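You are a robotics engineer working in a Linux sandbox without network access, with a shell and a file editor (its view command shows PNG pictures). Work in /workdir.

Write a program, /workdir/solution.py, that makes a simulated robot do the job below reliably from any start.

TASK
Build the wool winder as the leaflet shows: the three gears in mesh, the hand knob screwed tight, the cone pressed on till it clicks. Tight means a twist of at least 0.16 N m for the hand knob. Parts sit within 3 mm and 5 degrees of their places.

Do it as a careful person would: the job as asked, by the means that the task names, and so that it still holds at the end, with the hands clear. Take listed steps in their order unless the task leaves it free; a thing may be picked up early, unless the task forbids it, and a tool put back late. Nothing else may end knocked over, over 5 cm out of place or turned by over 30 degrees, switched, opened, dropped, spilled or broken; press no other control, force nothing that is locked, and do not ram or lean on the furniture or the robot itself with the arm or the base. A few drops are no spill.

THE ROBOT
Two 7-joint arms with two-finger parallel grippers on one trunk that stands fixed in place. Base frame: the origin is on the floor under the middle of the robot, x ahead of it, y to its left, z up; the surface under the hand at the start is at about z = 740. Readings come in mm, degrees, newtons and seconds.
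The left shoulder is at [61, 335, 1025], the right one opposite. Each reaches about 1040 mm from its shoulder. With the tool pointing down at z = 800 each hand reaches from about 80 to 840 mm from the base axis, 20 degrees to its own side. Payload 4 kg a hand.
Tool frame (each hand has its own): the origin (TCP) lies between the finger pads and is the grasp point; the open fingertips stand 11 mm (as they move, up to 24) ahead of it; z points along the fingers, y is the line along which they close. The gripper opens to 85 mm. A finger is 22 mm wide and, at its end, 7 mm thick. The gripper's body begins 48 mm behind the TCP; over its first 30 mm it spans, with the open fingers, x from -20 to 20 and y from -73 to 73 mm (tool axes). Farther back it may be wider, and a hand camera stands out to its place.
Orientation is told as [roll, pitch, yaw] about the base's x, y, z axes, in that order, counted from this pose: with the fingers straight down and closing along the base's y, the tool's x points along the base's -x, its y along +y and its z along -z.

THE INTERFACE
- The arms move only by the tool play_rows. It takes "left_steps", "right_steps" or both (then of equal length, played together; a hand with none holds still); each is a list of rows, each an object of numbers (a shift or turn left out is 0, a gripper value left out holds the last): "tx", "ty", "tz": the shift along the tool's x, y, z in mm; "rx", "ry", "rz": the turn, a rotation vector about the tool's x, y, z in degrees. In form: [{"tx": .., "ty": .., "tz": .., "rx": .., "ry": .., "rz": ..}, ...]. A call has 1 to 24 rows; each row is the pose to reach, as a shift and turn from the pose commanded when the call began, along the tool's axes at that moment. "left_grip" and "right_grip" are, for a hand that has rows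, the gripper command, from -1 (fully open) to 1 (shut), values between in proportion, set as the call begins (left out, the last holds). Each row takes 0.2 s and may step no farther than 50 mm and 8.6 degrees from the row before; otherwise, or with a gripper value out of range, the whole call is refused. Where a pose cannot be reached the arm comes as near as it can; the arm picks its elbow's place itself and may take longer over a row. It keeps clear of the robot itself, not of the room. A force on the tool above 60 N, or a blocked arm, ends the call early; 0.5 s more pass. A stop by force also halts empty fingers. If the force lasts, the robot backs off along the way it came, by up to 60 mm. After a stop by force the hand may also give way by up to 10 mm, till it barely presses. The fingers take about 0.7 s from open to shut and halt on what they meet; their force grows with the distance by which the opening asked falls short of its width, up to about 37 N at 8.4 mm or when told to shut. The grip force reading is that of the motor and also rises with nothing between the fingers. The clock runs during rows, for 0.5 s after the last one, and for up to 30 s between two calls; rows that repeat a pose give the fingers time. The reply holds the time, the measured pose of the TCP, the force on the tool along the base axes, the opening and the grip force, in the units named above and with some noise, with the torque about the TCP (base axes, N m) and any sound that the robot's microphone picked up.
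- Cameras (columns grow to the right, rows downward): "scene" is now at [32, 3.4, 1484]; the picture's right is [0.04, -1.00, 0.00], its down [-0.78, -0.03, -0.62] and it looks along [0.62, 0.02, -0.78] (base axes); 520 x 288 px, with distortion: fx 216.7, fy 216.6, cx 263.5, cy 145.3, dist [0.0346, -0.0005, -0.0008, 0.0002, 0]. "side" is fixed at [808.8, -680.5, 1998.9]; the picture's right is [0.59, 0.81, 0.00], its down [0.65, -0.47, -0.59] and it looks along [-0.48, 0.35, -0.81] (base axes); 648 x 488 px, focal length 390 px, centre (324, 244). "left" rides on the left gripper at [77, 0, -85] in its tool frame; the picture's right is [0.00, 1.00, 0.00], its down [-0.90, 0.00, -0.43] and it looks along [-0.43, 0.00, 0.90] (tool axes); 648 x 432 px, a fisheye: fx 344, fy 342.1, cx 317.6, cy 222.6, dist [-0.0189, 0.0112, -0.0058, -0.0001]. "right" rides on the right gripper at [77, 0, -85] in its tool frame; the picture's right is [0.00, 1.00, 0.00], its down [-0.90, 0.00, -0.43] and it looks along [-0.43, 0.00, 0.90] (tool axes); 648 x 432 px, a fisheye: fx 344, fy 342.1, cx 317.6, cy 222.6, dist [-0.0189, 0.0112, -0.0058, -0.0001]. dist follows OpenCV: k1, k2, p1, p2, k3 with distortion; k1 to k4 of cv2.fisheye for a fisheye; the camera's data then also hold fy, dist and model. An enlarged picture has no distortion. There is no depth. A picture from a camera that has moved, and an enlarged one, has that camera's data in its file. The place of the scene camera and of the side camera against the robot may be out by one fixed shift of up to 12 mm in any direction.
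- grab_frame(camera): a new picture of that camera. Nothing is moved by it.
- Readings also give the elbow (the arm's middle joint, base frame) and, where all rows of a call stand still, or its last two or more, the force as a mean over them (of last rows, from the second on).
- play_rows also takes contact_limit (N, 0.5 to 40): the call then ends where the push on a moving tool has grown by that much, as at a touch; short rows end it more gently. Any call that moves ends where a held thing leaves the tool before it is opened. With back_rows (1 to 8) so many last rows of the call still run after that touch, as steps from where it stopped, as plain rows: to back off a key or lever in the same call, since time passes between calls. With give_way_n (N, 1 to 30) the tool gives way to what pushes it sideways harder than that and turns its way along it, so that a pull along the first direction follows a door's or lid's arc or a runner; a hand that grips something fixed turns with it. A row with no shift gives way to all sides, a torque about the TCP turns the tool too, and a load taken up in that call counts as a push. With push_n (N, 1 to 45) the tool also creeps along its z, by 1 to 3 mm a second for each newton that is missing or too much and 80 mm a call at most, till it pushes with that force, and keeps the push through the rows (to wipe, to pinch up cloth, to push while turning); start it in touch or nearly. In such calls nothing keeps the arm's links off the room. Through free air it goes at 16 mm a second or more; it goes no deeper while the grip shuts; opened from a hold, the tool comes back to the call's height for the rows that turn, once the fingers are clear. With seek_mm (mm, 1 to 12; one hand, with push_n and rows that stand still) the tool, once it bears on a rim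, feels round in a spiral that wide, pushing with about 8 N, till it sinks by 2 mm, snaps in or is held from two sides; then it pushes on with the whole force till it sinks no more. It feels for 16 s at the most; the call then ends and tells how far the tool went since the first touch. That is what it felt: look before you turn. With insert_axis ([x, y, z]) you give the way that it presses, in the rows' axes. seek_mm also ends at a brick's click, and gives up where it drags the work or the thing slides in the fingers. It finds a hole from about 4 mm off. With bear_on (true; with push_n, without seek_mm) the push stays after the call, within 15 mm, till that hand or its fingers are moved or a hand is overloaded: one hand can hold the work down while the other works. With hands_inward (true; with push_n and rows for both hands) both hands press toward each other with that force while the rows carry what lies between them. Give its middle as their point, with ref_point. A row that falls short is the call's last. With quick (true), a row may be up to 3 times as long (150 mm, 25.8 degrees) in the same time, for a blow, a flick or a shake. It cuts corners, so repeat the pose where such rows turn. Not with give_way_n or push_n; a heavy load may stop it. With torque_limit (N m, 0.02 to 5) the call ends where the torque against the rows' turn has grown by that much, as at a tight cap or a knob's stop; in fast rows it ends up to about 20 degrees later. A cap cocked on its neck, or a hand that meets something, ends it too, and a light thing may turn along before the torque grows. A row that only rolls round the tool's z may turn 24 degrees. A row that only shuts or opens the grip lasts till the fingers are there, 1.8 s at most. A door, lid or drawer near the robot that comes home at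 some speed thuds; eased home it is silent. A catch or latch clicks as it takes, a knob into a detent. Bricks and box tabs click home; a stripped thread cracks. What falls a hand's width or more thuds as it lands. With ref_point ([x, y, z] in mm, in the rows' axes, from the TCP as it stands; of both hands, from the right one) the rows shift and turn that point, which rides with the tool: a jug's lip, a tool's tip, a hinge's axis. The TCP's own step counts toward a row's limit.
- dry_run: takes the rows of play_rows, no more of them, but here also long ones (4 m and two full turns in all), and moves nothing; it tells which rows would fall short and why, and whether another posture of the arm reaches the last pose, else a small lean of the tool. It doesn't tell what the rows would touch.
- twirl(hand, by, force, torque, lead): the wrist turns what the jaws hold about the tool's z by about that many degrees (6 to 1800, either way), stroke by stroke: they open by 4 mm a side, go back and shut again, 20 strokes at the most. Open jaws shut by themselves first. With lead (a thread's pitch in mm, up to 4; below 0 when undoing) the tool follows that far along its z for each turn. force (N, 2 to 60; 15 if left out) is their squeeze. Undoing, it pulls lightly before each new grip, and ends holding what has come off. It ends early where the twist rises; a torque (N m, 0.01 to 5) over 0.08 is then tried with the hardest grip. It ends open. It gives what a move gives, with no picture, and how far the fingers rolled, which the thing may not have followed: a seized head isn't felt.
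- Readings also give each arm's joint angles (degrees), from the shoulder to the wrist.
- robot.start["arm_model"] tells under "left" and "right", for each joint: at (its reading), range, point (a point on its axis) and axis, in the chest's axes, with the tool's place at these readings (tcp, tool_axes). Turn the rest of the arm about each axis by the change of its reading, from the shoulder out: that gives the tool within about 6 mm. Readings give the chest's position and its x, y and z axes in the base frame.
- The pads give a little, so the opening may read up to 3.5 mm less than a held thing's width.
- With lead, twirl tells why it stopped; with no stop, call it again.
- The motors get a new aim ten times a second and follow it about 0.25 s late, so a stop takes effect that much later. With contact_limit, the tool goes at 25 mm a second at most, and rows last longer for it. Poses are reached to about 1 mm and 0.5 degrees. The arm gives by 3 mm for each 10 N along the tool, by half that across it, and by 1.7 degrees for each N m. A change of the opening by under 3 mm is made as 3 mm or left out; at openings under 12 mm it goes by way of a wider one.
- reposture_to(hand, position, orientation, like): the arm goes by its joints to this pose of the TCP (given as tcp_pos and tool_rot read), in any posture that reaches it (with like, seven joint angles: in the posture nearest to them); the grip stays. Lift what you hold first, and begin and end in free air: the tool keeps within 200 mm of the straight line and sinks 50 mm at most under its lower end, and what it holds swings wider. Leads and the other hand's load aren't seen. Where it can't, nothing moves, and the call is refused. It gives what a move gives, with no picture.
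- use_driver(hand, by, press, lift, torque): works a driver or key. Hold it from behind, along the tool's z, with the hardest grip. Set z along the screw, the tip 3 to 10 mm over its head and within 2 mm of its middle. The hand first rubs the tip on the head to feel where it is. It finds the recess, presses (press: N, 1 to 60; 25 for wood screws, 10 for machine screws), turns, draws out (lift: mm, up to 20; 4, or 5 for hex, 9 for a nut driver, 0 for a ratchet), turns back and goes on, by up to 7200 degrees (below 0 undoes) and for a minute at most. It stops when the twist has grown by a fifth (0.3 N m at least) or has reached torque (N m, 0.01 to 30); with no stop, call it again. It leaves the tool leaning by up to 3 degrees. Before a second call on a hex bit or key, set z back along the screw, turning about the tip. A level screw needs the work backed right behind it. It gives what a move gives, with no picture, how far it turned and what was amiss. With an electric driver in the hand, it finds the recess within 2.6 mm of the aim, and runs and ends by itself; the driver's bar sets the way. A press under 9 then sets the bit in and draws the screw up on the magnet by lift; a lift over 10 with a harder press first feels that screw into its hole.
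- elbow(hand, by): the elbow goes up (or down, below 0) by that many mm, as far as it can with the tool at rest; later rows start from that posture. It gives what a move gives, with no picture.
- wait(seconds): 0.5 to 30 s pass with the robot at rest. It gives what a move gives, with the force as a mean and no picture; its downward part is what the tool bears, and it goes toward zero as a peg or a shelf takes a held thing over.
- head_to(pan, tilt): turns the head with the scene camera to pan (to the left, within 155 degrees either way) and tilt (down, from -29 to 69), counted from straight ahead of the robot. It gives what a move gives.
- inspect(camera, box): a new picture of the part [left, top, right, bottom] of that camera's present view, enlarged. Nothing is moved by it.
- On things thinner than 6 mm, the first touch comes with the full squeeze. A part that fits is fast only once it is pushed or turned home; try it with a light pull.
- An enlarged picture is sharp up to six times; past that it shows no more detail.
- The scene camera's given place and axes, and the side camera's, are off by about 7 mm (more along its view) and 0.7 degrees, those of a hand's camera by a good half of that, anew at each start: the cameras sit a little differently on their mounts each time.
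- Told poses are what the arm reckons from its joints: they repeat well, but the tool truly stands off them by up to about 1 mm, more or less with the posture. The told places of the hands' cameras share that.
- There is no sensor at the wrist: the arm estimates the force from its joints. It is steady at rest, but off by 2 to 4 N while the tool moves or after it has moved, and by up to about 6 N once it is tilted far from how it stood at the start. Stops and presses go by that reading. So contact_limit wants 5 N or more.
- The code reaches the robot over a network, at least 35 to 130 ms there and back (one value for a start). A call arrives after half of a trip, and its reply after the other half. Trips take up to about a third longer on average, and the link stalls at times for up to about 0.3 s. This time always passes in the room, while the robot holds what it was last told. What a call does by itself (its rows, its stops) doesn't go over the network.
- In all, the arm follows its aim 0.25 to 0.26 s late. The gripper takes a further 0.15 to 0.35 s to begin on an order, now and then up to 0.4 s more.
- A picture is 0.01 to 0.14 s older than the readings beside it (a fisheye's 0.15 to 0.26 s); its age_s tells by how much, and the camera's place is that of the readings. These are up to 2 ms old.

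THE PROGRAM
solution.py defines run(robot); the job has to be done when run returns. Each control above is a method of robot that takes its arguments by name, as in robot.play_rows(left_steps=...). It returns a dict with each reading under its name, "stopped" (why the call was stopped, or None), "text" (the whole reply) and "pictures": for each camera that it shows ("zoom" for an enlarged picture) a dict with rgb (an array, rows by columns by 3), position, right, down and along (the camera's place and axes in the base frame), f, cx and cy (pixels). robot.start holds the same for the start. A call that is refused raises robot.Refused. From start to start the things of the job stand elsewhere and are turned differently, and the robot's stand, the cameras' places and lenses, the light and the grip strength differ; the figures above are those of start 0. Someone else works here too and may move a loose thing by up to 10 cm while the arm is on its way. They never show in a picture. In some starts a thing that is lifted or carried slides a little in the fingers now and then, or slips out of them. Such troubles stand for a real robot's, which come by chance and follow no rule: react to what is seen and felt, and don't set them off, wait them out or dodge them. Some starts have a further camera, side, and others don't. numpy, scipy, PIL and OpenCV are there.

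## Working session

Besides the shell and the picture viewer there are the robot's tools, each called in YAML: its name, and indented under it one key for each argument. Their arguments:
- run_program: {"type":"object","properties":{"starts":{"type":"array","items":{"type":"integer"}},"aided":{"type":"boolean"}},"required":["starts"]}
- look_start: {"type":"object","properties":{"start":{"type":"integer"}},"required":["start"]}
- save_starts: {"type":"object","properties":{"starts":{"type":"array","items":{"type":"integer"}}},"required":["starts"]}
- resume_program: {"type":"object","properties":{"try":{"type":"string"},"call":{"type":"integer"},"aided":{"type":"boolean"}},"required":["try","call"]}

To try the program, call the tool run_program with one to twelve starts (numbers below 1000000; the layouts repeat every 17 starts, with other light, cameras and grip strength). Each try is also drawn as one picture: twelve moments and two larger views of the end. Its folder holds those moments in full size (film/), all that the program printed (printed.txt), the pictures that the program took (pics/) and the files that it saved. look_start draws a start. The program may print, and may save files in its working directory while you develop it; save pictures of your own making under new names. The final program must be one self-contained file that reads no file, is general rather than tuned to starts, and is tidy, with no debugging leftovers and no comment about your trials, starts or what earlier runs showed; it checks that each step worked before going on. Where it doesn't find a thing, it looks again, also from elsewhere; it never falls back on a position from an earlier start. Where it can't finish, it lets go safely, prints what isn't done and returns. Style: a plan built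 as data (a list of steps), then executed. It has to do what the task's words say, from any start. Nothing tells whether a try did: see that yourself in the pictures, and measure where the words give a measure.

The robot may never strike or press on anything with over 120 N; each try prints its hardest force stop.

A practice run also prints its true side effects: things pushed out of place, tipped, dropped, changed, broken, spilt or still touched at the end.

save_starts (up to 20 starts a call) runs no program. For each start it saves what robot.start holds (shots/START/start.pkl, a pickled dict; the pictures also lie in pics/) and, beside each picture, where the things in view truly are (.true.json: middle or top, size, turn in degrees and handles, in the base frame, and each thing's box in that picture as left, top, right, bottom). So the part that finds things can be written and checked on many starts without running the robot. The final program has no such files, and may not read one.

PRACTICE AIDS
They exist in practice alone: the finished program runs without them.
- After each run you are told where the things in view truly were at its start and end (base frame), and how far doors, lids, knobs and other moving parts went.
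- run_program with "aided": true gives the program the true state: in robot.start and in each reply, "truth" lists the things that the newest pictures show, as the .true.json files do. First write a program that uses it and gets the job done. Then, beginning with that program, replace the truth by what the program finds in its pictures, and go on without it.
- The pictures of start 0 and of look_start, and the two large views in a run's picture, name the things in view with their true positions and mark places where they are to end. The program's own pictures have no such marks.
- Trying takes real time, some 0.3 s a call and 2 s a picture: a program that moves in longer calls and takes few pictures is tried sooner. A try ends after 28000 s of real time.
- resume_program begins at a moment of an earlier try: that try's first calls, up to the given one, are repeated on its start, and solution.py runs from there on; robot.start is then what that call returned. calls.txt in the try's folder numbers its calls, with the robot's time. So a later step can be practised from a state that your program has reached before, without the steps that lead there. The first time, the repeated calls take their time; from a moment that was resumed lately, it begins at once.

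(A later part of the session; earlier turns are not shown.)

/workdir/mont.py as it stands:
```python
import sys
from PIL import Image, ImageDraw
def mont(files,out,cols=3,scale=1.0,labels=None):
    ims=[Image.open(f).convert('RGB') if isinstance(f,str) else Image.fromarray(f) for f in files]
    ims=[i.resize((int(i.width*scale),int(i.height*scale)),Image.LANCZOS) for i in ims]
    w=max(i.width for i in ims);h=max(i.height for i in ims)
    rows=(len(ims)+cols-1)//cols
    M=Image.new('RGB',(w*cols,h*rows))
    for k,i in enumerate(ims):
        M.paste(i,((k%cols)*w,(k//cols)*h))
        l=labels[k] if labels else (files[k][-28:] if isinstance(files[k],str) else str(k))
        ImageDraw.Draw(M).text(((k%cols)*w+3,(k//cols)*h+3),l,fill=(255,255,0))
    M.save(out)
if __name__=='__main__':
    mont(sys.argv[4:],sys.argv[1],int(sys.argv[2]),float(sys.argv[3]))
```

```bash
cd /workdir; cat src/70*.py src/80*.py; cat dev.py survey.py; python3 survey.py | head -60
```

```text
# ---------------------------------------------------------------- choosing grasps

@dataclass
class Grasp:
    """A way to take a part: the tool's pose as it shuts, and the part's pose in the tool's axes."""
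    hand: Hand
    tool: Pose
    part: Pose
    width: float
    opening: float
    kind: tuple
    cost: float


def lean_of(held):
    """The angle between the fingers and the axis of the part that they hold."""
    return 180 - held.tilt


def holds_on(name, pose):
    """All ways to set the fingers on a part: its kind, the tool's pose, the width, and a cost."""
    part, shape = PARTS[name], SHAPES[name]
    if pose.tilt < 50:
        for rank, tips in enumerate(part.tips):
            width = shape.width(tips, shape.height)
            for lean in (0, 12, -12, 25, -25):
                for yaw in range(0, 360, 15):
                    axes = swing(UP, pose.axis) @ attitude(yaw, lean)
                    tool = Pose(pose(UP * tips) - axes[:, 2] * fingertip(width), axes)
                    yield ("top", tips, lean), tool, width, 0.6 * rank + abs(lean) / 10
    elif pose.tilt < 130:
        level = unit(np.cross(UP, pose.axis))
        down = np.cross(level, pose.axis)
        for rank, height in enumerate(part.sides):
            width = shape.width(height - 11, height + 11)
            for lean in (45, 60, 75, 90):
                along = -pose.axis * math.cos(math.radians(lean)) + down * math.sin(math.radians(lean))
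                for side in (1, -1):
                    axes = np.c_[np.cross(side * level, along), side * level, along]
                    for inset in (14, 10, 7, 5, 3):
                        tool = Pose(pose(UP * height) - along * (fingertip(width) - inset), axes)
                        yield ("side", height, lean, side, inset), tool, width, 0.5 * rank + abs(lean - 60) / 60 + 5 / inset


def grasps(bench, name, pose, hands):
    """The grasps that are in reach and clear of everything, the best first."""
    around, bare = bench.relief(name, [(name, pose)]), bench.relief(name)
    found = []
    for kind, tool, width, cost in holds_on(name, pose):
        if bare.room(tool(fingers(round(width)).cloud), 2) < 1.2:
            continue
        for hand in hands:
            strain = max(hand.strain(tool), hand.strain(tool.shifted(UP * 90), 0.6))
            if strain >= 1 or around.room_for_arm(hand, tool) < 0:
                continue
            for spare in (24, 16, 11):
                cloud = tool(fingers(round(width + spare)).cloud)
                if around.room(cloud, 2) > 1:
                    tight = 0.7 * (around.room(cloud, 6) < 1) + (24 - spare) / 20
                    found.append(Grasp(hand, tool, tool.inverse() * pose, width, width + spare, kind,
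                                       cost + strain + tight + effort(hand, tool)))
                    break
    return sorted(found, key=lambda grasp: grasp.cost)


def releases(bench, hand, name, held, width, poses, rise):
    """For poses that a held part may take: a cost, the part's pose and the tool's, the best first."""
    relief, found = bench.relief(name), []
    for extra, pose in poses:
        tool = pose * held.inverse()
        strain = max(hand.strain(tool), hand.strain(tool.shifted(UP * rise), 0.6))
        if strain >= 1:
            continue
        cloud = tool(np.vstack([fingers(round(width + spare)).cloud for spare in (5, 12)]))
        cloud = cloud[np.linalg.norm(np.cross(cloud - pose.p, pose.axis), axis=1) > 14]
        if relief.room(cloud, 2) > 0.5 and relief.room_for_arm(hand, tool) > 0:
            tight = 0.7 * (relief.room(tool(HAND_BODY.cloud), 30) < 20)
            found.append((extra + strain + tight, pose, tool))
    return sorted(found, key=lambda f: f[0])


# ---------------------------------------------------------------- building

@dataclass(frozen=True)
class Step:
    """One picture of the leaflet: a part, how it is made fast, and the gear that it meshes with."""
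    part: str
    fixing: str
    meshes: str = ""


PLAN = [
    Step("crank gear", "slide"),
    Step("idler gear", "slide", meshes="crank gear"),
    Step("spindle gear", "slide", meshes="idler gear"),
    Step("thrust ring", "slide"),
    Step("hand knob", "screw"),
    Step("platter", "slide"),
    Step("winding cone", "click"),
    Step("yarn guide", "slide"),
]


ERR = {'crank gear': np.array([2.5,0,0]), 'spindle gear': np.array([0,2.5,0]), 'platter': np.array([-2,2,0])}
class Builder:
    """Carries out the steps."""

    def __init__(self, bench):
        self.bench = bench

    def seatings(self, step):
        """The poses in which a part may go on, each with a cost."""
        bench, count = self.bench, SHAPES[step.part].teeth
        if step.meshes:
            mate = (bench.places["base"].inverse() * bench.places[step.meshes]).yaw * SHAPES[step.meshes].teeth / 360
            yaws = 180 + (np.arange(count) + mate * -1 + 0.5) * 360 / count
        else:
            yaws = np.arange(0, 360, 15.0)
        if step.part == "crank gear":
            return [(abs(yaw) / 30, bench.seat_of(step.part, yaw)) for yaw in wrap(yaws) if abs(yaw) <= 105]
        return [(0.0, bench.seat_of(step.part, yaw)) for yaw in yaws]

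    def ways_on(self, step, hand, held, width):
        if step.fixing == "screw" and lean_of(held) > 4:
            return []
        part = PARTS[step.part]
        return releases(self.bench, hand, step.part, held, width, self.seatings(step), part.entry - part.seat + 35)

    def choose(self, step, pose):
        """The best grasp with which a part goes from a pose straight to its place, or None."""
        best, known = (math.inf, None), {}
        for grasp in grasps(self.bench, step.part, pose, self.bench.hands):
            if grasp.cost > best[0]:
                break
            key = (grasp.hand.side, grasp.kind, round(grasp.part.yaw) if step.part == "crank gear" else 0)
            if key not in known:
                known[key] = self.ways_on(step, grasp.hand, grasp.part, grasp.width)
            if known[key] and grasp.cost + known[key][0][0] < best[0]:
                best = (grasp.cost + known[key][0][0], grasp)
        return best[1]

    def take(self, name, grasp):
        bench, hand, shape = self.bench, grasp.hand, SHAPES[name]
        above = grasp.tool.shifted(UP * 60)
        above = above.shifted(UP * max(0, -bench.relief().room_on_the_way(hand, above)))
        bench.travel(hand, above, OPEN)
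        before = bench.places[name]
        view = hand.look(before(shape.middle), shape.size + 8)
        pose, match = fit(shape, before, [view], (5, 5, 1, 3, 3, 5), (2.0, 1.2, 0.7, 0.3, 0.15))
        log("take", name, grasp.hand.side, grasp.kind, grasp.opening, pose.p, pose.tilt, pose.p - before.p, match, view=(view, shape, pose))
        bench.places[name] = pose
        tool = pose * grasp.part.inverse()
        hand.line(tool.shifted(UP * (above.p[2] - tool.p[2])), grip=grasp.opening, rest=3)
        stopped = hand.line(tool, pace=5, contact_limit=8)
        log("down", stopped, hand.pose.p - tool.p)
        hand.play([hand.aim] * 4, grip=0)
        log("gap", hand.gap, grasp.width, bench.link.reading[hand.side + "_finger_force"])
        hand.holds, hand.grasp = name, hand.pose.inverse() * pose
        del bench.places[name]
        hand.line(hand.aim.shifted(UP * 30), pace=10)
        self.check_hold(hand)

    def check_hold(self, hand):
        shape = SHAPES[hand.holds]
        view = hand.look(hand.pose(hand.grasp(shape.middle)), shape.size + 6, frame=hand.pose)
        view.blockers = view.blockers[:1]
        held, match = fit_teeth(shape, hand.grasp, [view], (1.5, 0.4, 0.7, 1, 3, 5), (1.2, 0.7, 0.3, 0.15))
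        log("held", held.p, held.p - hand.grasp.p, turn_of(held.R @ hand.grasp.R.T), match, hand.gap, view=(view, shape, held))
        hand.grasp = held

    def put_on(self, step, hand, width):
        bench, name, part, shape = self.bench, step.part, PARTS[step.part], SHAPES[step.part]
        _, pose, tool = min(self.ways_on(step, hand, hand.grasp, width), key=lambda way: way[0] + effort(hand, way[2]))
        rise = UP * (part.entry - part.seat)
        mouth = pose.p + rise
        beside = self.beside(hand, tool.shifted(rise), mouth)
        bench.travel(hand, beside)
        view = hand.look(mouth - UP * 12, 50)
        view.blockers += [(SHAPES[gear], bench.places[gear].shifted(-UP * 0.7)) for gear in bench.built if SHAPES[gear].teeth and False]
        assembly = bench.assembly()
        base, match = fit(assembly, bench.places["base"], [view], (3, 3, 0.3, 0.001, 0.001, 0.5), (2.0, 1.2, 0.7, 0.3, 0.15))
        log("base", base.p, base.yaw, base((part.post, 0, part.entry)) - mouth, match, view=(view, assembly, base))
        bench.put_base(base)
        if step.meshes:
            mate, match = fit_teeth(SHAPES[step.meshes], bench.places[step.meshes], [view], (0.3, 0.3, 0.3, 0.01, 0.01, 20))
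            log("mate", mate.yaw - bench.places[step.meshes].yaw, match, view=(view, SHAPES[step.meshes], mate))
            bench.places[step.meshes] = mate
        for _ in range(1):
            self.check_hold(hand)
            pose = min((p for _, p in self.seatings(step)), key=lambda p: np.linalg.norm(turn_of(p.R @ pose.R.T)))
            tool = pose * hand.grasp.inverse()
            over = tool.shifted(rise + UP * 6 + ERR.get(name, 0))
            hand.line(over.shifted(UP * (beside.p[2] - over.p[2])), pace=20, rest=0)
            hand.line(over, pace=15)
        log("over", hand.pose.p - over.p)
        getattr(self, step.fixing)(step, hand, tool)
        hand.set_gap(width + 12)
        hand.holds = None
        bench.places[name] = pose
        hand.line(hand.aim.shifted(UP * 70), pace=15, rest=3)
        hand.set_gap(OPEN)
        view = hand.look(pose(shape.middle), shape.size + 8)
        seen, match = fit_teeth(shape, pose, [view], (1, 1, 10, 3, 3, 10), (2.0, 1.2, 0.7, 0.3, 0.15))
        log("SEATED", name, seen.p - pose.p, seen.tilt, seen.yaw - pose.yaw, match, view=(view, shape, seen))
        bench.places[name] = Pose(pose.p, turn(UP * seen.yaw))
        bench.built.append(name)

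    def beside(self, hand, tool, mouth):
        """A pose near the tool's from which the camera sees past the held part to where it goes on."""
        relief, found = self.bench.relief(), []
        ring = mouth + np.array([16 * heading(a) - UP * z for a in range(0, 360, 30) for z in (0, 15)])
        for direction in range(0, 360, 45):
            for distance in (SHAPES[hand.holds].radius + 14, SHAPES[hand.holds].radius + 36):
                pose = tool.shifted(heading(direction) * distance + UP * 22)
                pose = pose.shifted(UP * max(0, -relief.room_on_the_way(hand, pose)))
                view = hand.camera_at(pose)
                view.blockers = hand.blockers(pose)
                slant = angle_between(view.camera.p - mouth, UP)
                if hand.strain(pose, 0.4) < 1:
                    found.append((4 * (1 - view.shows(ring, 50).mean()) + abs(slant - 15) / 40 + np.linalg.norm(pose.p - tool.p) / 100, pose))
        return min(found, key=lambda f: f[0])[1]

    def report(self, hand, tool, what):
        r = self.bench.link.reading
        log(what, hand.pose.p - tool.p, r[hand.side + "_contact_force"], r[hand.side + "_moment"], hand.gap,
            [l[:200] for l in r["text"].split("\n") if not l.startswith(("left_", "right_", "chest", "head", "t:", "left joints", "right joints"))])

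    def slide(self, step, hand, tool, short=1.5):
        for attempt in range(5):
            goal = Pose(np.r_[hand.aim.p[:2], tool.p[2] - 1.0], hand.aim.R)
            hand.line(goal, pace=2.5, contact_limit=8)
            self.report(hand, tool, "slide")
            left = hand.pose.p[2] - tool.p[2]
            if left < short:
                return
            if step.meshes and left < 13.5:
                pitch = 360 / SHAPES[step.part].teeth
                centre = hand.aim(hand.grasp.p)
                rows = [hand.aim.turned(turn(UP * pitch * k / 12), centre) for k in (0, 0, 1, 2, 3, 4, 5, 6, 5, 4, 3, 2, 1, 0, -1, -2, -3, -4, -5, -6)]
                hand.play(rows, push_n=7)
                self.report(hand, tool, "wiggle")
            else:
                hand.play([hand.aim] * 2, push_n=9, seek_mm=4, insert_axis=(-UP @ hand.aim.R).tolist())
                self.report(hand, tool, "seek")
            if hand.pose.p[2] - tool.p[2] < short:
                return

    def screw(self, step, hand, tool):
        hand.line(tool.shifted(-UP * 1.0), pace=1.5, contact_limit=6)
        self.report(hand, tool, "screw on")
        for k in range(6):
            r = self.bench.link.call("twirl", hand=hand.side, by=1080, force=20, torque=0.22, lead=1.25)
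            hand.aim = hand.pose
            self.report(hand, tool, "twirl")
            if r["stopped"] or "twist" in r["text"]:
                break

    def click(self, step, hand, tool):
        hand.line(tool.shifted(-UP * 1.0), pace=1.5, contact_limit=6)
        self.report(hand, tool, "cone on")
        for force in (10, 15, 20, 25, 30, 35, 45):
            hand.play([hand.aim] * 8, push_n=force, insert_axis=(-UP @ hand.aim.R).tolist())
            self.report(hand, tool, "push")
            if "click" in self.bench.link.reading["text"]:
                break
        hand.line(hand.aim.shifted(UP * force * 0.25), pace=3)
        self.report(hand, tool, "eased")

    def do(self, step):
        grasp = self.choose(step, self.bench.places[step.part])
        self.take(step.part, grasp)
        self.put_on(step, grasp.hand, grasp.width)

import glob, pickle, json, time
exec(''.join(open(f).read() for f in sorted(glob.glob('/workdir/src/[0-4]*.py'))))
from mont import mont
np.set_printoptions(precision=2,suppress=True,linewidth=150)
NAME={'winder base':'base','large crank gear':'crank gear'}
def overlay(view,items,k=1,gam=0.7,spacing=1.0):
    im=(255*(view.rgb/255.)**gam).astype(np.uint8)
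    im=cv2.resize(im,None,fx=k,fy=k,interpolation=cv2.INTER_CUBIC)
    for shape,pose in items:
        P,_=shape.edges(pose.local(view.camera.p),spacing)
        P=pose(P); P=P[view.shows(P)]
        for u,v in view.project(P): cv2.circle(im,(int(round(((u+.5)*k-.5)*16)),int(round(((v+.5)*k-.5)*16))),12,(255,0,255),-1,cv2.LINE_AA,4)
    return im
def fit_profile(shape,pose,views,blurs=(1.0,0.7,0.5,0.3,0.3,0.2,0.15,0.15),sig=1.0,fix_pose=(3,3,.01,.001,.001,1),free_at=False):
    """dev only: frees the lathe profiles and tooth sizes"""
    for blur in blurs:
        sol=shape.solids; idx=[];n=6+3*len(views)
        for s in sol:
            idx.append(n); n+= (2*len(s.profile)+2) if isinstance(s,Lathe) else (2*len(s.flank)+2 if isinstance(s,Teeth) else 3)
        spread=np.full(n,sig*.5); spread[:6]=fix_pose; spread[6:6+3*len(views)]=0.25
        H=np.diag(spread**-2.);g=np.zeros(n)
        drift=getattr(fit_profile,'drift',None)
        if drift is None or len(drift)!=len(views) or blur==blurs[0]: drift=np.zeros((len(views),3))
        g[6:6+3*len(views)]=-drift.ravel()/.25**2
        for k,v in enumerate(views):
            ps=pose.shifted(drift[k]); t=Trace(v,shape,ps,max(3*blur,1))
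            if not t.usable: continue
            W,G,gap,w=t.pull(ps,blur); Gl=G@pose.R
            J=np.zeros((len(gap),n)); J[:,:3]=G; J[:,6+3*k:9+3*k]=G; J[:,3:6]=np.cross(W-pose.p,G)*math.radians(1)
            for i,p in enumerate(t.points):
                for s,o in zip(sol,idx):
                    if isinstance(s,Lathe):
                        q=p-s.at; r=math.hypot(*q[:2]); u=np.r_[q[:2]/r,0]; x=np.array([r,q[2]])
                        A,B=s.profile[:-1],s.profile[1:]; d=B-A; f=np.clip(((x-A)*d).sum(1)/(d*d).sum(1),0,1); e=np.linalg.norm(A+f[:,None]*d-x,axis=1); j=e.argmin()
                        if e[j]<1e-4:
                            for jj,ww in ((j,1-f[j]),(j+1,f[j])):
                                J[i,o+2*jj]+=ww*Gl[i]@u; J[i,o+2*jj+1]+=ww*Gl[i,2]
                            if free_at or s.at.any(): J[i,o+2*len(s.profile)]=Gl[i,0]
                            break
                    elif isinstance(s,Teeth):
                        r=math.hypot(*p[:2])
                        if r>s.root-.3 and s.low-1e-6<=p[2]<=s.high+1e-6:
                            u=np.r_[p[:2]/r,0]; a=wrap(math.atan2(p[1],p[0]),2*np.pi/s.count); tt=np.cross(UP,u)*np.sign(a)
                            for jj in range(len(s.flank)):
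                                ww=np.interp(r,s.flank[:,0],np.eye(len(s.flank))[jj])
                                J[i,o+2*jj]=ww*Gl[i]@u; J[i,o+2*jj+1]=ww*Gl[i]@tt
                            if p[2]>s.high-1e-6: J[i,o+2*len(s.flank)]=Gl[i,2]
                            break
                    else:
                        ex=abs(abs(p[0])-s.half[0])<1e-6; ey=abs(abs(p[1])-s.half[1])<1e-6
                        if ex or ey:
                            J[i,o+(0 if ex else 1)]=Gl[i,0 if ex else 1]*np.sign(p[0 if ex else 1]); J[i,o+2]=Gl[i,2]*(p[2]>1); break
            H+=J.T@(J*w[:,None])*4; g+=J.T@(gap*w)*4
        d=np.linalg.solve(H,g); pose=pose.turned(turn(d[3:6])).shifted(d[:3]); fit_profile.drift=drift+d[6:6+3*len(views)].reshape(-1,3)
        new=[]
        for s,o in zip(sol,idx):
            if isinstance(s,Lathe):
                m=len(s.profile); pr=s.profile+d[o:o+2*m].reshape(-1,2); pr[s.profile[:,0]==0,0]=0
                new.append(Lathe(pr,(s.at[0]+d[o+2*m],0)))
            elif isinstance(s,Teeth):
                m=len(s.flank); new.append(Teeth(s.count,s.flank+d[o:o+2*m].reshape(-1,2),s.low,s.high+d[o+2*m]))
            else: new.append(Slab(*(2*(s.half+d[o:o+2])),s.high+d[o+2]))
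        shape=Shape(*new)
    for s in shape.solids:
        if isinstance(s,Lathe): print('  L',round(s.at[0],2),[tuple(np.round(x,1).tolist()) for x in s.profile])
        elif isinstance(s,Teeth): print('  T',s.flank.round(2).tolist(),round(s.high,2))
        else: print('  S',s.half*2,s.high)
    return shape,pose
def rims(view,pose,rmax,zmin,zmax,top=14,step=0.1):
    gx=cv2.Sobel(view.tone,cv2.CV_32F,1,0)/4; gy=cv2.Sobel(view.tone,cv2.CV_32F,0,1)/4
    rs=np.arange(2,rmax,step); zs=np.arange(zmin,zmax,step); a=np.linspace(0,2*np.pi,90,endpoint=False)
    A=np.zeros((len(zs),len(rs)))
    u=np.c_[np.cos(a),np.sin(a),0*a]; t=np.c_[-np.sin(a),np.cos(a),0*a]
    for i,z in enumerate(zs):
        P=rs[:,None,None]*u+UP*z
        px=view.project(pose(P)); tg=unit(view.project(pose(P+.05*t))-px); px=px.astype(np.float32)
        X=cv2.remap(gx,px,None,cv2.INTER_LINEAR);Y=cv2.remap(gy,px,None,cv2.INTER_LINEAR)
        n=np.linalg.norm(X*tg[...,1:2]-Y*tg[...,0:1],axis=2); l=np.linalg.norm(X*tg[...,0:1]+Y*tg[...,1:2],axis=2)
        e=np.maximum(n-2*l,0); A[i]=(e/(e+.12)).mean(1)
    M=cv2.dilate(A,np.ones((7,7))); pk=np.argwhere((A==M)); pk=sorted(pk,key=lambda p:-A[tuple(p)])[:top]
    print('   ',' '.join('(%.1f,%.1f):%.2f'%(rs[j],zs[i],A[i,j]) for i,j in sorted(pk,key=lambda p:p[0])))
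NAME['winder parts board']='parts board'; NAME['wool winder leaflet']='leaflet'
def truth(s):
    T={}
    for f in glob.glob(f'/workdir/shots/{s}/pics/*.true.json'):
        for t in json.load(open(f))['things']: T[NAME.get(t['name'],t['name'])]=t
    return T
def survey(L):
    d=pickle.load(open(glob.glob(f'/workdir/runs/01[23]_start{L+17}/survey.pkl')[0],'rb'))
    st=pickle.load(open(f'/workdir/shots/{L}/start.pkl','rb'))
    T=truth(L)
    for t in d['truth'] or []: T.setdefault(NAME.get(t['name'],t['name']),t)
    views={k:View(d[k]) for k in ('scene','zoom0','zoom1','left','right')}
    for h in HANDS:
        views[h].blockers=[(fingers(85),Pose(*d[h+'_pose']))]
        v=View(st['pictures'][h]); R=Rotation.from_euler('xyz',st[h+'_tool_rot'],degrees=True).as_matrix()@DOWNWARD
        v.blockers=[(fingers(85),Pose(st[h+'_tcp_pos'],R))]; views['s'+h]=v
    return views,T
import json,glob,pickle
import numpy as np
from PIL import Image
for s in range(17):
    st=pickle.load(open(f'shots/{s}/start.pkl','rb'))
    things={}
    for f in glob.glob(f'shots/{s}/pics/*.true.json'):
        d=json.load(open(f))
        if isinstance(d,dict): 
            d=d.get('things',d)
        for t in d: things[t['name']]=t
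    print('==',s,st['left_tcp_pos'],st['left_tool_rot'],st['right_tcp_pos'],st['right_tool_rot'],st['chest position'],st['head pan, tilt'],list(st['pictures']))
    for n,t in things.items(): print('   %-20s'%n,t['centre'],t['size'],t['yaw'],t['tilt'],t['foot_top_z'])
== 0 [446.9, 108.3, 1065.5] [0.0, 0.0, -0.1] [450.3, -304.4, 1069.2] [0.0, 0.0, 0.0] [-0.2, 0.1, 1024.9] [2.3, 51.6] ['scene', 'right', 'left', 'side']
   winder base          [567.0, -51.0, 779.0] [260.0, 100.0, 78.0] 41.0 0 [740.0, 818.0]
   large crank gear     [701.0, 245.0, 769.0] [113.0, 113.0, 42.0] 144.0 0 [748.0, 790.0]
   idler gear           [555.0, 306.0, 759.0] [47.0, 46.0, 25.0] 108.0 19 [738.0, 780.0]
   spindle gear         [586.0, 195.0, 778.0] [35.0, 34.0, 61.0] 18.0 0 [748.0, 809.0]
   thrust ring          [655.0, -406.0, 757.0] [26.0, 26.0, 5.0] -84.0 0 [755.0, 760.0]
   platter              [650.0, -288.0, 758.0] [82.0, 82.0, 20.0] 22.0 0 [748.0, 768.0]
   yarn guide           [725.0, -404.0, 790.0] [22.0, 21.0, 83.0] -84.0 0 [749.0, 832.0]
   hand knob            [475.0, -365.0, 748.0] [28.0, 28.0, 16.0] 139.0 0 [740.0, 756.0]
   winding cone         [510.0, -284.0, 760.0] [36.0, 36.0, 90.0] 85.0 87 [739.0, 782.0]
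   winder parts board   [649.0, -351.0, 752.0] [190.0, 220.0, 25.0] -84.0 0 [740.0, 765.0]
   gear board           [640.0, 205.0, 744.0] [190.0, 220.0, 8.0] -90.0 0 [740.0, 748.0]
== 1 [527.6, 128.5, 994.8] [0.1, 0.1, 0.1] [470.6, -273.9, 1013.4] [0.0, -0.2, 0.0] [0.1, -0.2, 1024.8] [6.3, 54.1] ['scene', 'right', 'left', 'side']
   winder base          [562.0, -38.0, 779.0] [260.0, 100.0, 78.0] 146.0 0 [740.0, 818.0]
   large crank gear     [689.0, 298.0, 769.0] [113.0, 113.0, 42.0] -106.0 0 [748.0, 790.0]
   idler gear           [481.0, 358.0, 759.0] [47.0, 46.0, 25.0] 82.0 17 [738.0, 779.0]
   spindle gear         [544.0, 116.0, 770.0] [35.0, 34.0, 61.0] 80.0 0 [740.0, 801.0]
   thrust ring          [592.0, -341.0, 757.0] [26.0, 26.0, 5.0] -89.0 0 [755.0, 760.0]
   platter              [645.0, -245.0, 758.0] [82.0, 82.0, 20.0] -89.0 0 [748.0, 768.0]
   yarn guide           [664.0, -316.0, 789.0] [22.0, 21.0, 83.0] -55.0 0 [748.0, 831.0]
   hand knob            [429.0, -291.0, 748.0] [28.0, 28.0, 16.0] 137.0 0 [740.0, 756.0]
   winding cone         [536.0, -272.0, 764.0] [36.0, 36.0, 90.0] -150.0 93 [744.0, 785.0]
   gear board           [595.0, 262.0, 744.0] [190.0, 220.0, 8.0] -87.0 0 [740.0, 748.0]
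   winder parts board   [591.0, -286.0, 752.0] [190.0, 220.0, 25.0] -89.0 0 [740.0, 765.0]
   wool winder leaflet  [857.0, -5.0, 873.0] [420.0, 193.0, 265.0] -93.0 0 [740.0, 1005.0]
== 2 [506.6, 196.1, 1031.3] [0.0, 0.0, 0.0] [466.3, -279.6, 1094.8] [0.2, 0.0, -0.2] [0.1, 0.1, 1024.7] [2.7, 53.0] ['scene', 'right', 'left', 'side']
   winder base          [580.0, 30.0, 779.0] [260.0, 100.0, 78.0] 29.0 0 [740.0, 818.0]
   large crank gear     [664.0, 338.0, 769.0] [113.0, 113.0, 42.0] -78.0 0 [748.0, 790.0]
   idler gear           [563.0, 331.0, 760.0] [47.0, 46.0, 25.0] -10.0 0 [748.0, 773.0]
   spindle gear         [605.0, 214.0, 778.0] [35.0, 34.0, 61.0] 152.0 0 [748.0, 809.0]
   thrust ring          [640.0, -280.0, 757.0] [26.0, 26.0, 5.0] -90.0 0 [755.0, 760.0]
   platter              [696.0, -163.0, 758.0] [82.0, 82.0, 20.0] -132.0 0 [748.0, 768.0]
   yarn guide           [697.0, -377.0, 750.0] [22.0, 21.0, 83.0] -51.0 86 [733.0, 767.0]
   hand knob            [485.0, -253.0, 748.0] [28.0, 28.0, 16.0] 148.0 0 [740.0, 756.0]
   winding cone         [554.0, -195.0, 764.0] [36.0, 36.0, 90.0] 42.0 93 [737.0, 792.0]
   gear board           [629.0, 310.0, 744.0] [190.0, 220.0, 8.0] -78.0 0 [740.0, 748.0]
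   winder parts board   [640.0, -225.0, 752.0] [190.0, 220.0, 25.0] -90.0 0 [740.0, 765.0]
   wool winder leaflet  [888.0, 69.0, 873.0] [420.0, 193.0, 265.0] -87.0 0 [740.0, 1005.0]
== 3 [538.8, 68.7, 1057.2] [-0.1, 0.1, 0.0] [477.0, -407.5, 1025.6] [-0.1, 0.0, 0.0] [-0.0, 0.1, 1024.6] [-11.7, 54.5] ['scene', 'right', 'left', 'side']
   winder base          [592.0, -68.0, 779.0] [260.0, 100.0, 78.0] 155.0 0 [740.0, 818.0]
   large crank gear     [721.0, 293.0, 769.0] [113.0, 113.0, 42.0] 164.0 0 [748.0, 790.0]
   idler gear           [533.0, 259.0, 760.0] [47.0, 46.0, 25.0] -98.0 0 [748.0, 773.0]
   spindle gear         [584.0, 136.0, 778.0] [35.0, 34.0, 61.0] -137.0 0 [748.0, 809.0]
   thrust ring          [640.0, -380.0, 757.0] [26.0, 26.0, 5.0] -90.0 0 [755.0, 760.0]
   platter              [672.0, -268.0, 758.0] [82.0, 82.0, 20.0] 94.0 0 [748.0, 768.0]
   yarn guide           [600.0, -461.0, 749.0] [22.0, 21.0, 83.0] -19.0 86 [731.0, 767.0]
   hand knob            [465.0, -372.0, 748.0] [28.0, 28.0, 16.0] 68.0 0 [740.0, 756.0]
   winding cone         [555.0, -283.0, 764.0] [36.0, 36.0, 90.0] 82.0 93 [740.0, 788.0]
   winder parts board   [640.0, -325.0, 752.0] [190.0, 220.0, 25.0] -90.0 0 [740.0, 765.0]
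   gear board           [643.0, 227.0, 744.0] [190.0, 220.0, 8.0] -84.0 0 [740.0, 748.0]
== 4 [455.3, 64.5, 1105.0] [0.0, 0.0, 0.0] [551.0, -406.0, 1025.9] [0.0, -0.1, 0.1] [0.1, -0.0, 1024.8] [0.0, 52.1] ['scene', 'right', 'left', 'side']
   winder base          [580.0, -84.0, 779.0] [260.0, 100.0, 78.0] 2.0 0 [740.0, 818.0]
   large crank gear     [732.0, 287.0, 769.0] [113.0, 113.0, 42.0] -80.0 0 [748.0, 790.0]
   idler gear           [546.0, 299.0, 760.0] [47.0, 46.0, 25.0] 52.0 0 [748.0, 773.0]
   spindle gear         [594.0, 41.0, 753.0] [35.0, 34.0, 61.0] -171.0 102 [730.0, 775.0]
   thrust ring          [640.0, -380.0, 757.0] [26.0, 26.0, 5.0] -90.0 0 [755.0, 760.0]
   platter              [695.0, -285.0, 758.0] [82.0, 82.0, 20.0] -90.0 0 [748.0, 768.0]
   yarn guide           [651.0, -418.0, 789.0] [22.0, 21.0, 83.0] 1.0 0 [748.0, 831.0]
   hand knob            [501.0, -339.0, 748.0] [28.0, 28.0, 16.0] 34.0 0 [740.0, 756.0]
   winding cone         [552.0, -268.0, 764.0] [36.0, 36.0, 90.0] 157.0 93 [744.0, 785.0]Traceback (most recent call last):
  File "/workdir/survey.py", line 13, in <module>
    for n,t in things.items(): print('   %-20s'%n,t['centre'],t['size'],t['yaw'],t['tilt'],t['foot_top_z'])
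                               ~~~~~^^^^^^^^^^^^^^^^^^^^^^^^^^^^^^^^^^^^^^^^^^^^^^^^^^^^^^^^^^^^^^^^^^^^^^^
BrokenPipeError: [Errno 32] Broken pipe
```

View /workdir/start0/pics/000_side.png

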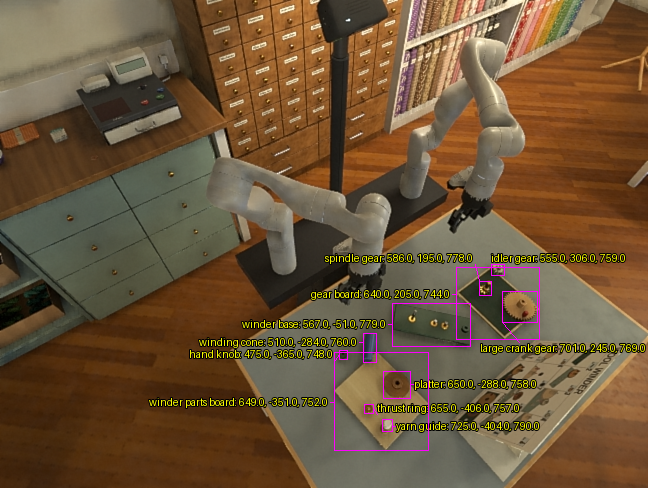

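```bash
cd /workdir; ls runs; ls runs/010*; cat runs/010*/printed.txt | cut -c1-260 | head -80; python3 survey.py | grep -E "==|cone|guide|spindle" | cut -c1-110
```

```text
001_start0
003_start5
004_start0
005_start0
006_start0
007_start13
008_start13
009_start13
010_start13
011_start13
012_start17
012_start18
012_start19
012_start20
012_start21
012_start22
012_start23
012_start24
012_start25
013_start26
013_start27
013_start28
013_start29
013_start30
013_start31
013_start32
013_start33
calls.txt
film
film.png
o004_take.jpg
o007_held.jpg
o008_base.jpg
o009_held.jpg
o013_SEATED.jpg
o014_take.jpg
o017_held.jpg
o018_base.jpg
o019_mate.jpg
o020_held.jpg
o023_SEATED.jpg
o024_take.jpg
o027_held.jpg
o028_base.jpg
o029_mate.jpg
o030_held.jpg
o034_SEATED.jpg
o035_take.jpg
o038_held.jpg
o039_base.jpg
o040_held.jpg
o043_SEATED.jpg
o044_take.jpg
o047_held.jpg
o048_base.jpg
o049_held.jpg
o054_SEATED.jpg
o055_take.jpg
o058_held.jpg
o059_base.jpg
o060_held.jpg
o068_SEATED.jpg
o069_take.jpg
o072_held.jpg
o073_base.jpg
o074_held.jpg
o085_SEATED.jpg
o086_take.jpg
o089_held.jpg
o090_base.jpg
o091_held.jpg
o094_SEATED.jpg
pics
printed.txt
solution.py
#1 unwound right [ 444.2 -343.1 1144.6] [-12.0, 10.2, -12.5, 77.4, 2.4, 92.7, 77.4]
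#2 calibrate right [ 569.11 -167.69  740.  ] -18.17 0.34 [ 0.94  3.68 -8.72] [-0.17 -0.28 -0.12]
#3 calibrate left [ 569.84 -168.    740.  ] -18.23 0.39 [-3.27 -2.76  8.05] [ 0.18 -0.05  0.05]
#4 take crank gear left ('top', 19, 0) 48.0 [677.98 221.62 747.78] 0.21 [ 0.98 -0.38 -0.22] 0.79
#5 down None [ 0.02 -0.19 -0.12]
#6 gap 24.1 24.0 47.4
#7 held [-0.03  1.01 44.57] [-0.05  1.33  0.05] [0.02 0.01 0.01] 0.69 24.1
#8 base [ 570.13 -167.85  739.84] -18.25 [ 0.3   0.16 -0.16] 0.6
#9 held [-0.41 -0.27 44.71] [-0.38 -1.28  0.14] [-0.03  0.03 -0.01] 0.77 24.1
#10 over [-0.49 -0.02  0.15]
#11 slide [ 2.31  0.18 61.55] [-0.5, 1.7, 1.0] [-0.25, -0.15, 0.04] 24.1 ["stopped in row 6 (left hand): the force on the tool changed by as much as was asked; the commanded pose now lies on the row's line, as far along as the tool got"]
#12 seek [-0.59  0.78 -0.05] [1.4, 1.7, 1.4] [0.0, 0.21, -0.04] 24.1 ['the left tool went since the first touch: [-2.7, 0.7, -61.6]', 'stopped in row 2 (left hand): it sank and bears again, or is held from two sides; the commanded pose is now the measured one'
#13 SEATED crank gear [-0.39  0.53  0.03] 0.23 -0.08 0.81
#14 take idler gear left ('top', 14, 12) 44.0 [557.59 241.26 747.75] 0.08 [ 0.59 -0.74 -0.25] 0.83
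#15 down None [-0.19 -0.38 -0.4 ]
#16 gap 19.6 20.0 47.6
#17 held [-3.16 -0.39 39.19] [ 0.03 -0.75  0.26] [ 0.21  0.14 -0.39] 0.74 19.6
#18 base [ 569.73 -168.35  739.59] -18.15 [-0.4  -0.48 -0.25] 0.7
#19 mate 0.0 0.84
#20 held [-2.35  0.32 39.72] [0.81 0.71 0.53] [ 0.12  0.05 -0.09] 0.73 19.6
#21 over [0.43 0.12 0.36]
#22 slide [ 0.33 -0.18 -0.24] [-1.5, 2.5, 3.4] [-0.14, -0.28, 0.21] 18.9 []
#23 SEATED idler gear [ 0.16 -0.32  0.44] 0.13 7.34 0.8
#24 take spindle gear right ('top', 36, 0) 38.0 [619.    82.98 747.89] 0.08 [-0.   -1.02 -0.11] 0.78
#25 down None [-0.52  0.34  0.16]
#26 gap 14.0 14.0 48.4
#27 held [ 0.1  -0.25 62.14] [ 0.49 -0.46 -0.37] [ 0.17 -0.11  0.22] 0.74 14.0
#28 base [ 569.29 -167.68  739.41] -18.16 [-0.45  0.65 -0.18] 0.49
#29 mate -0.02 0.79
#30 held [-0.03  0.06 62.73] [-0.13  0.31  0.59] [0.34 0.39 0.22] 0.7 14.0
#31 over [-0.31  0.25  0.97]
#32 slide [ 0.19  2.65 22.37] [-1.3, -0.4, 0.4] [0.03, -0.08, 0.08] 14.0 ["stopped in row 6 (right hand): the force on the tool changed by as much as was asked; the commanded pose now lies on the row's line, as far along as the tool got"]
#33 seek [0.29 0.35 0.07] [-1.1, 0.4, 0.2] [-0.12, -0.2, -0.07] 13.7 ['the right tool went since the first touch: [0.1, -2.6, -22.1]', 'stopped in row 2 (right hand): it sank and bears again, or is held from two sides; the commanded pose is now the measured on
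#34 SEATED spindle gear [-0.05  0.01  0.3 ] 0.08 -1.6 0.74
#35 take thrust ring right ('top', 0.3, 0) 50.0 [ 637.93 -435.22  754.78] 0.78 [-0.07 -0.22 -0.22] 0.69
#36 down None [ 0.56  0.24 -0.06]
#37 gap 25.6 26.0 47.7
#38 held [-0.62  0.37 24.81] [-0.11  0.42 -0.82] [0.33 0.27 0.07] 0.77 25.6
#39 base [ 569.24 -166.94  739.62] -18.03 [-0.09  0.59  0.2 ] 0.36
#40 held [-0.83  0.24 24.56] [-0.21 -0.13 -0.26] [-0.12 -0.11 -0.06] 0.73 25.6
#41 over [ 0.16  0.33 -0.27]
#42 slide [ 0.46 -0.07  0.23] [-2.3, -0.8, 2.7] [0.07, -0.34, 0.02] 25.6 []
#43 SEATED thrust ring [0.34 0.06 0.01] 0.34 0.99 0.66
#44 take hand knob right ('top', 6, 0) 51.79 [ 544.86 -382.02  747.95] 0.19 [-0.14 -0.02 -0.05] 0.63
#45 down None [0.26 0.02 0.01]
#46 gap 27.9 27.79 47.7
#47 held [-0.11  0.3  31.56] [-0.06  0.77  0.21] [ 0.29 -0.25  1.13] 0.69 27.9
#48 base [ 569.4 -167.   740. ] -18.41 [0.3  0.37 0.38] 0.35
#49 held [-0.3   0.32 31.58] [-0.2   0.02  0.03] [-0.27  0.09 -0.21] 0.69 27.9
#50 over [-0.08  0.06 -0.48]
#51 screw on [ 0.12  0.16 13.72] [-1.7, -0.8, 0.7] [0.1, -0.39, 0.16] 27.9 ["stopped in row 9 (right hand): the force on the tool changed by as much as was asked; the commanded pose now lies on the row's line, as far along as the tool got"]
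#52 twirl [ 0.42  0.46 10.92] [-0.5, 0.0, -0.6] [0.12, 0.05, -0.01] 41.6 ['fingers rolled: 1010.0', 'strokes: 6']
#53 twirl [ 0.42  0.46 13.52] [-0.6, -1.1, 0.4] [0.2, -0.05, 0.11] 0.0 ['fingers rolled: 244.0', 'strokes: 3', 'stopped: the grip shut on nothing']
#54 SEATED hand knob [-0.6  -0.62  4.58] 0.42 1.67 0.6
#55 take platter right ('top', 8, 0) 56.0 [ 700.11 -344.77  747.89] 0.31 [ 0.11  0.23 -0.11] 0.63
#56 down None [0.12 0.03 0.3 ]
#57 gap 0.0 32.0 36.1
#58 held [-0.19  0.45 32.71] [-0.14  0.29 -0.2 ] [-0.45  3.25  0.4 ] 0.05 0.0
#59 base [ 569.65 -167.57  739.84] -18.32 [ 0.26 -0.5  -0.16] 0.37
#60 held [ 0.77  0.3  32.32] [ 0.96 -0.15 -0.4 ] [ 1.14  3.05 -2.78] 0.1 0.0
#61 over [-0.82 -0.39 -0.04]
#62 slide [-1.92  1.81 24.56] [-1.6, -0.3, 1.0] [0.04, -0.21, 0.09] 0.0 ["stopped in row 9 (right hand): the force on the tool changed by as much as was asked; the commanded pose now lies on the row's line, as far along as the tool got"]
#63 seek [ 2.88  3.71 24.26] [-2.1, -0.7, 7.1] [-0.03, 0.0, 0.04] 0.0 ['the right tool went since the first touch: [4.6, 2.2, -0.3]']
#64 slide [ 2.68  3.51 24.16] [-1.6, -0.4, -0.3] [0.09, -0.16, -0.04] 0.0 ["stopped in row 4 (right hand): the force on the tool changed by as much as was asked; the commanded pose now lies on the row's line, as far along as the tool got"]
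#65 seek [ 6.98 10.81 18.16] [-1.4, -0.9, 1.3] [0.44, -0.19, -0.13] 0.0 ['the right tool went since the first touch: [4.3, 7.1, -6.0]', 'stopped in row 2 (right hand): it sank and bears again, or is held from two sides; the commanded pose is now the measured o
#66 slide [ 7.38 11.11 18.06] [-1.8, -0.8, 0.4] [0.31, -0.22, -0.14] 0.0 ["stopped in row 4 (right hand): the force on the tool changed by as much as was asked; the commanded pose now lies on the row's line, as far along as the tool got"]
#67 seek [  7.98  18.01 -13.94] [-1.5, 0.3, 1.9] [0.04, -0.04, 0.11] 0.0 ['the right tool went since the first touch: [-0.5, 6.7, -31.9]', 'stopped in row 2 (right hand): it sank and bears again, or is held from two sides; the commanded pose is now the measure
#68 SEATED platter [0.26 0.22 0.35] 2.89 -0.72 0.07
#69 take winding cone right ('top', 57, 0) 53.88 [ 585.95 -330.28  748.06] 0.34 [-0.05 -0.28  0.06] 0.73
#70 down None [ 0.54  0.44 -0.29]
#71 gap 30.8 29.88 48.0
#72 held [-0.21  0.92 81.96] [0.3  0.21 0.22] [-0.07  0.08  4.6 ] 0.44 30.8
#73 base [ 569.65 -168.24  739.87] -18.38 [-0.01 -0.71  0.03] 0.06
#74 held [-0.62  0.78 81.98] [-0.42 -0.14  0.01] [-0.08 -0.01 -5.28] 0.42 30.8
#75 over [-0.27  0.51 -0.45]
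#76 cone on [ 0.43  0.71 11.85] [-1.6, -1.2, 1.2] [0.18, -0.16, -0.06] 30.8 ["stopped in row 8 (right hand): the force on the tool changed by as much as was asked; the commanded pose now lies on the row's line, as far along as the tool got"]
#77 push [ 0.53  0.61 11.85] [-1.9, -1.0, 9.8] [0.2, 0.02, 0.0] 30.8 []
#78 push [ 1.13  0.51 12.05] [-3.1, -0.7, 13.7] [0.03, -0.01, 0.03] 30.8 []
#79 push [ 1.83  0.61 12.05] [-4.3, -1.1, 20.7] [-0.09, 0.08, 0.0] 30.8 []
#80 push [ 2.43  0.81 11.55] [-3.7, -1.1, 24.7] [-0.17, 0.0, 0.05] 30.8 []
== 0 [446.9, 108.3, 1065.5] [0.0, 0.0, -0.1] [450.3, -304.4, 1069.2] [0.0, 0.0, 0.0] [-0.2, 0.1, 1024.9] [2.3,
   spindle gear         [586.0, 195.0, 778.0] [35.0, 34.0, 61.0] 18.0 0 [748.0, 809.0]
   yarn guide           [725.0, -404.0, 790.0] [22.0, 21.0, 83.0] -84.0 0 [749.0, 832.0]
   winding cone         [510.0, -284.0, 760.0] [36.0, 36.0, 90.0] 85.0 87 [739.0, 782.0]
== 1 [527.6, 128.5, 994.8] [0.1, 0.1, 0.1] [470.6, -273.9, 1013.4] [0.0, -0.2, 0.0] [0.1, -0.2, 1024.8] [6.3, 
   spindle gear         [544.0, 116.0, 770.0] [35.0, 34.0, 61.0] 80.0 0 [740.0, 801.0]
   yarn guide           [664.0, -316.0, 789.0] [22.0, 21.0, 83.0] -55.0 0 [748.0, 831.0]
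   winding cone         [536.0, -272.0, 764.0] [36.0, 36.0, 90.0] -150.0 93 [744.0, 785.0]
== 2 [506.6, 196.1, 1031.3] [0.0, 0.0, 0.0] [466.3, -279.6, 1094.8] [0.2, 0.0, -0.2] [0.1, 0.1, 1024.7] [2.7, 
   spindle gear         [605.0, 214.0, 778.0] [35.0, 34.0, 61.0] 152.0 0 [748.0, 809.0]
   yarn guide           [697.0, -377.0, 750.0] [22.0, 21.0, 83.0] -51.0 86 [733.0, 767.0]
   winding cone         [554.0, -195.0, 764.0] [36.0, 36.0, 90.0] 42.0 93 [737.0, 792.0]
== 3 [538.8, 68.7, 1057.2] [-0.1, 0.1, 0.0] [477.0, -407.5, 1025.6] [-0.1, 0.0, 0.0] [-0.0, 0.1, 1024.6] [-11.
   spindle gear         [584.0, 136.0, 778.0] [35.0, 34.0, 61.0] -137.0 0 [748.0, 809.0]
   yarn guide           [600.0, -461.0, 749.0] [22.0, 21.0, 83.0] -19.0 86 [731.0, 767.0]
   winding cone         [555.0, -283.0, 764.0] [36.0, 36.0, 90.0] 82.0 93 [740.0, 788.0]
== 4 [455.3, 64.5, 1105.0] [0.0, 0.0, 0.0] [551.0, -406.0, 1025.9] [0.0, -0.1, 0.1] [0.1, -0.0, 1024.8] [0.0, 
   spindle gear         [594.0, 41.0, 753.0] [35.0, 34.0, 61.0] -171.0 102 [730.0, 775.0]
   yarn guide           [651.0, -418.0, 789.0] [22.0, 21.0, 83.0] 1.0 0 [748.0, 831.0]
   winding cone         [552.0, -268.0, 764.0] [36.0, 36.0, 90.0] 157.0 93 [744.0, 785.0]
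== 5 [517.4, 165.8, 1043.3] [0.0, 0.0, -0.1] [492.3, -229.5, 998.9] [0.0, 0.0, 0.0] [0.2, -0.1, 1024.9] [2.2, 
   spindle gear         [669.0, 166.0, 770.0] [35.0, 34.0, 61.0] -11.0 0 [740.0, 801.0]
   yarn guide           [707.0, -305.0, 789.0] [22.0, 21.0, 83.0] -69.0 0 [748.0, 831.0]
   winding cone         [562.0, -169.0, 764.0] [36.0, 36.0, 90.0] -173.0 93 [744.0, 785.0]
== 6 [516.4, 169.9, 1017.5] [-0.1, -0.2, 0.0] [412.8, -203.1, 1083.9] [0.1, -0.1, 0.0] [0.1, -0.1, 1024.8] [1.
   spindle gear         [609.0, 277.0, 778.0] [35.0, 34.0, 61.0] 101.0 0 [748.0, 809.0]
   yarn guide           [651.0, -329.0, 781.0] [22.0, 21.0, 83.0] -141.0 0 [740.0, 823.0]
   winding cone         [491.0, -150.0, 760.0] [36.0, 36.0, 90.0] 102.0 98 [732.0, 787.0]
== 7 [517.1, 166.5, 1035.0] [-0.1, 0.0, 0.0] [468.9, -274.7, 1086.4] [0.0, 0.0, -0.1] [0.1, -0.0, 1024.8] [6.3
   spindle gear         [538.0, 235.0, 778.0] [35.0, 34.0, 61.0] 3.0 0 [748.0, 809.0]
   yarn guide           [705.0, -314.0, 755.0] [22.0, 21.0, 83.0] 23.0 96 [737.0, 773.0]
   winding cone         [425.0, -148.0, 756.0] [36.0, 36.0, 90.0] -67.0 93 [736.0, 777.0]
== 8 [433.4, 153.7, 1083.2] [0.0, 0.0, -0.1] [495.1, -225.4, 1000.0] [0.1, 0.0, -0.1] [-0.1, -0.0, 1024.9] [9.
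   spindle gear         [537.0, 261.0, 778.0] [35.0, 34.0, 61.0] -78.0 0 [748.0, 809.0]
   yarn guide           [657.0, -305.0, 790.0] [22.0, 21.0, 83.0] -97.0 0 [749.0, 832.0]
   winding cone         [526.0, -200.0, 764.0] [36.0, 36.0, 90.0] 141.0 93 [744.0, 785.0]
== 9 [442.0, 126.9, 1046.6] [0.0, 0.0, 0.0] [410.6, -206.9, 1079.6] [0.0, -0.1, 0.0] [-0.1, -0.2, 1025.0] [11.
   spindle gear         [526.0, 273.0, 778.0] [35.0, 34.0, 61.0] -13.0 0 [748.0, 809.0]
   yarn guide           [538.0, -262.0, 789.0] [22.0, 21.0, 83.0] -69.0 0 [748.0, 831.0]
   winding cone         [420.0, -122.0, 756.0] [36.0, 36.0, 90.0] 114.0 93 [736.0, 777.0]
== 10 [546.6, 350.9, 999.6] [0.0, 0.0, 0.0] [425.5, -174.3, 1068.4] [0.1, -0.1, 0.0] [0.1, 0.0, 1024.6] [-2.2,
   spindle gear         [730.0, -260.0, 778.0] [35.0, 34.0, 61.0] 90.0 0 [748.0, 809.0]
   yarn guide           [758.0, 323.0, 789.0] [22.0, 21.0, 83.0] -84.0 0 [748.0, 831.0]
   winding cone         [738.0, 211.0, 764.0] [36.0, 36.0, 90.0] -62.0 93 [744.0, 785.0]
== 11 [433.8, 154.1, 1078.4] [0.0, 0.0, 0.0] [487.8, -239.8, 1068.1] [0.0, -0.1, -0.1] [-0.0, -0.0, 1024.9] [9
   spindle gear         [502.0, 267.0, 778.0] [35.0, 34.0, 61.0] -119.0 0 [748.0, 809.0]
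   yarn guide           [687.0, -260.0, 789.0] [22.0, 21.0, 83.0] -116.0 0 [748.0, 831.0]
   winding cone         [454.0, -155.0, 760.0] [36.0, 36.0, 90.0] -118.0 98 [735.0, 786.0]
== 12 [454.7, 68.7, 1046.5] [0.0, 0.0, 0.0] [490.3, -390.9, 1017.9] [0.0, -0.1, 0.0] [-0.0, 0.3, 1024.7] [-4.0
   spindle gear         [613.0, 111.0, 759.0] [35.0, 34.0, 61.0] -168.0 86 [740.0, 778.0]
   yarn guide           [637.0, -349.0, 789.0] [22.0, 21.0, 83.0] -130.0 0 [748.0, 831.0]
   winding cone         [433.0, -295.0, 756.0] [36.0, 36.0, 90.0] 45.0 93 [730.0, 782.0]
== 13 [373.3, 45.2, 1051.9] [0.0, 0.0, 0.0] [422.8, -342.1, 1097.3] [0.0, -0.1, -0.1] [0.0, 0.2, 1024.7] [-11.
   spindle gear         [619.0, 84.0, 778.0] [35.0, 34.0, 61.0] 39.0 0 [748.0, 809.0]
   yarn guide           [707.0, -446.0, 790.0] [22.0, 21.0, 83.0] -95.0 0 [749.0, 832.0]
   winding cone         [586.0, -330.0, 793.0] [36.0, 36.0, 90.0] -95.0 0 [748.0, 838.0]
== 14 [536.4, 89.3, 998.0] [0.0, -0.1, -0.1] [422.0, -344.1, 1092.1] [-0.1, -0.2, -0.1] [-0.2, -0.0, 1024.9] [
   spindle gear         [511.0, 180.0, 778.0] [35.0, 34.0, 61.0] -89.0 0 [748.0, 809.0]
   yarn guide           [486.0, -462.0, 750.0] [22.0, 21.0, 83.0] -15.0 86 [735.0, 765.0]
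   winding cone         [507.0, -255.0, 764.0] [36.0, 36.0, 90.0] 89.0 93 [741.0, 787.0]
== 15 [435.0, 149.5, 1059.2] [0.0, 0.0, 0.0] [485.3, -244.8, 1071.8] [-0.1, 0.0, -0.1] [-0.0, 0.0, 1024.7] [6.
   spindle gear         [513.0, 284.0, 778.0] [35.0, 34.0, 61.0] -164.0 0 [748.0, 809.0]
   yarn guide           [614.0, -244.0, 789.0] [22.0, 21.0, 83.0] 148.0 0 [748.0, 831.0]
   winding cone         [498.0, -157.0, 764.0] [36.0, 36.0, 90.0] -40.0 93 [744.0, 785.0]
== 16 [514.0, 177.3, 1032.0] [0.0, 0.0, 0.0] [457.1, -293.5, 1076.1] [0.0, 0.0, 0.0] [-0.0, -0.1, 1024.7] [-3.
   spindle gear         [608.0, 241.0, 778.0] [35.0, 34.0, 61.0] -19.0 0 [748.0, 809.0]
   yarn guide           [747.0, -323.0, 789.0] [22.0, 21.0, 83.0] -6.0 0 [748.0, 831.0]
   winding cone         [638.0, -194.0, 793.0] [36.0, 36.0, 90.0] -86.0 0 [748.0, 838.0]
```

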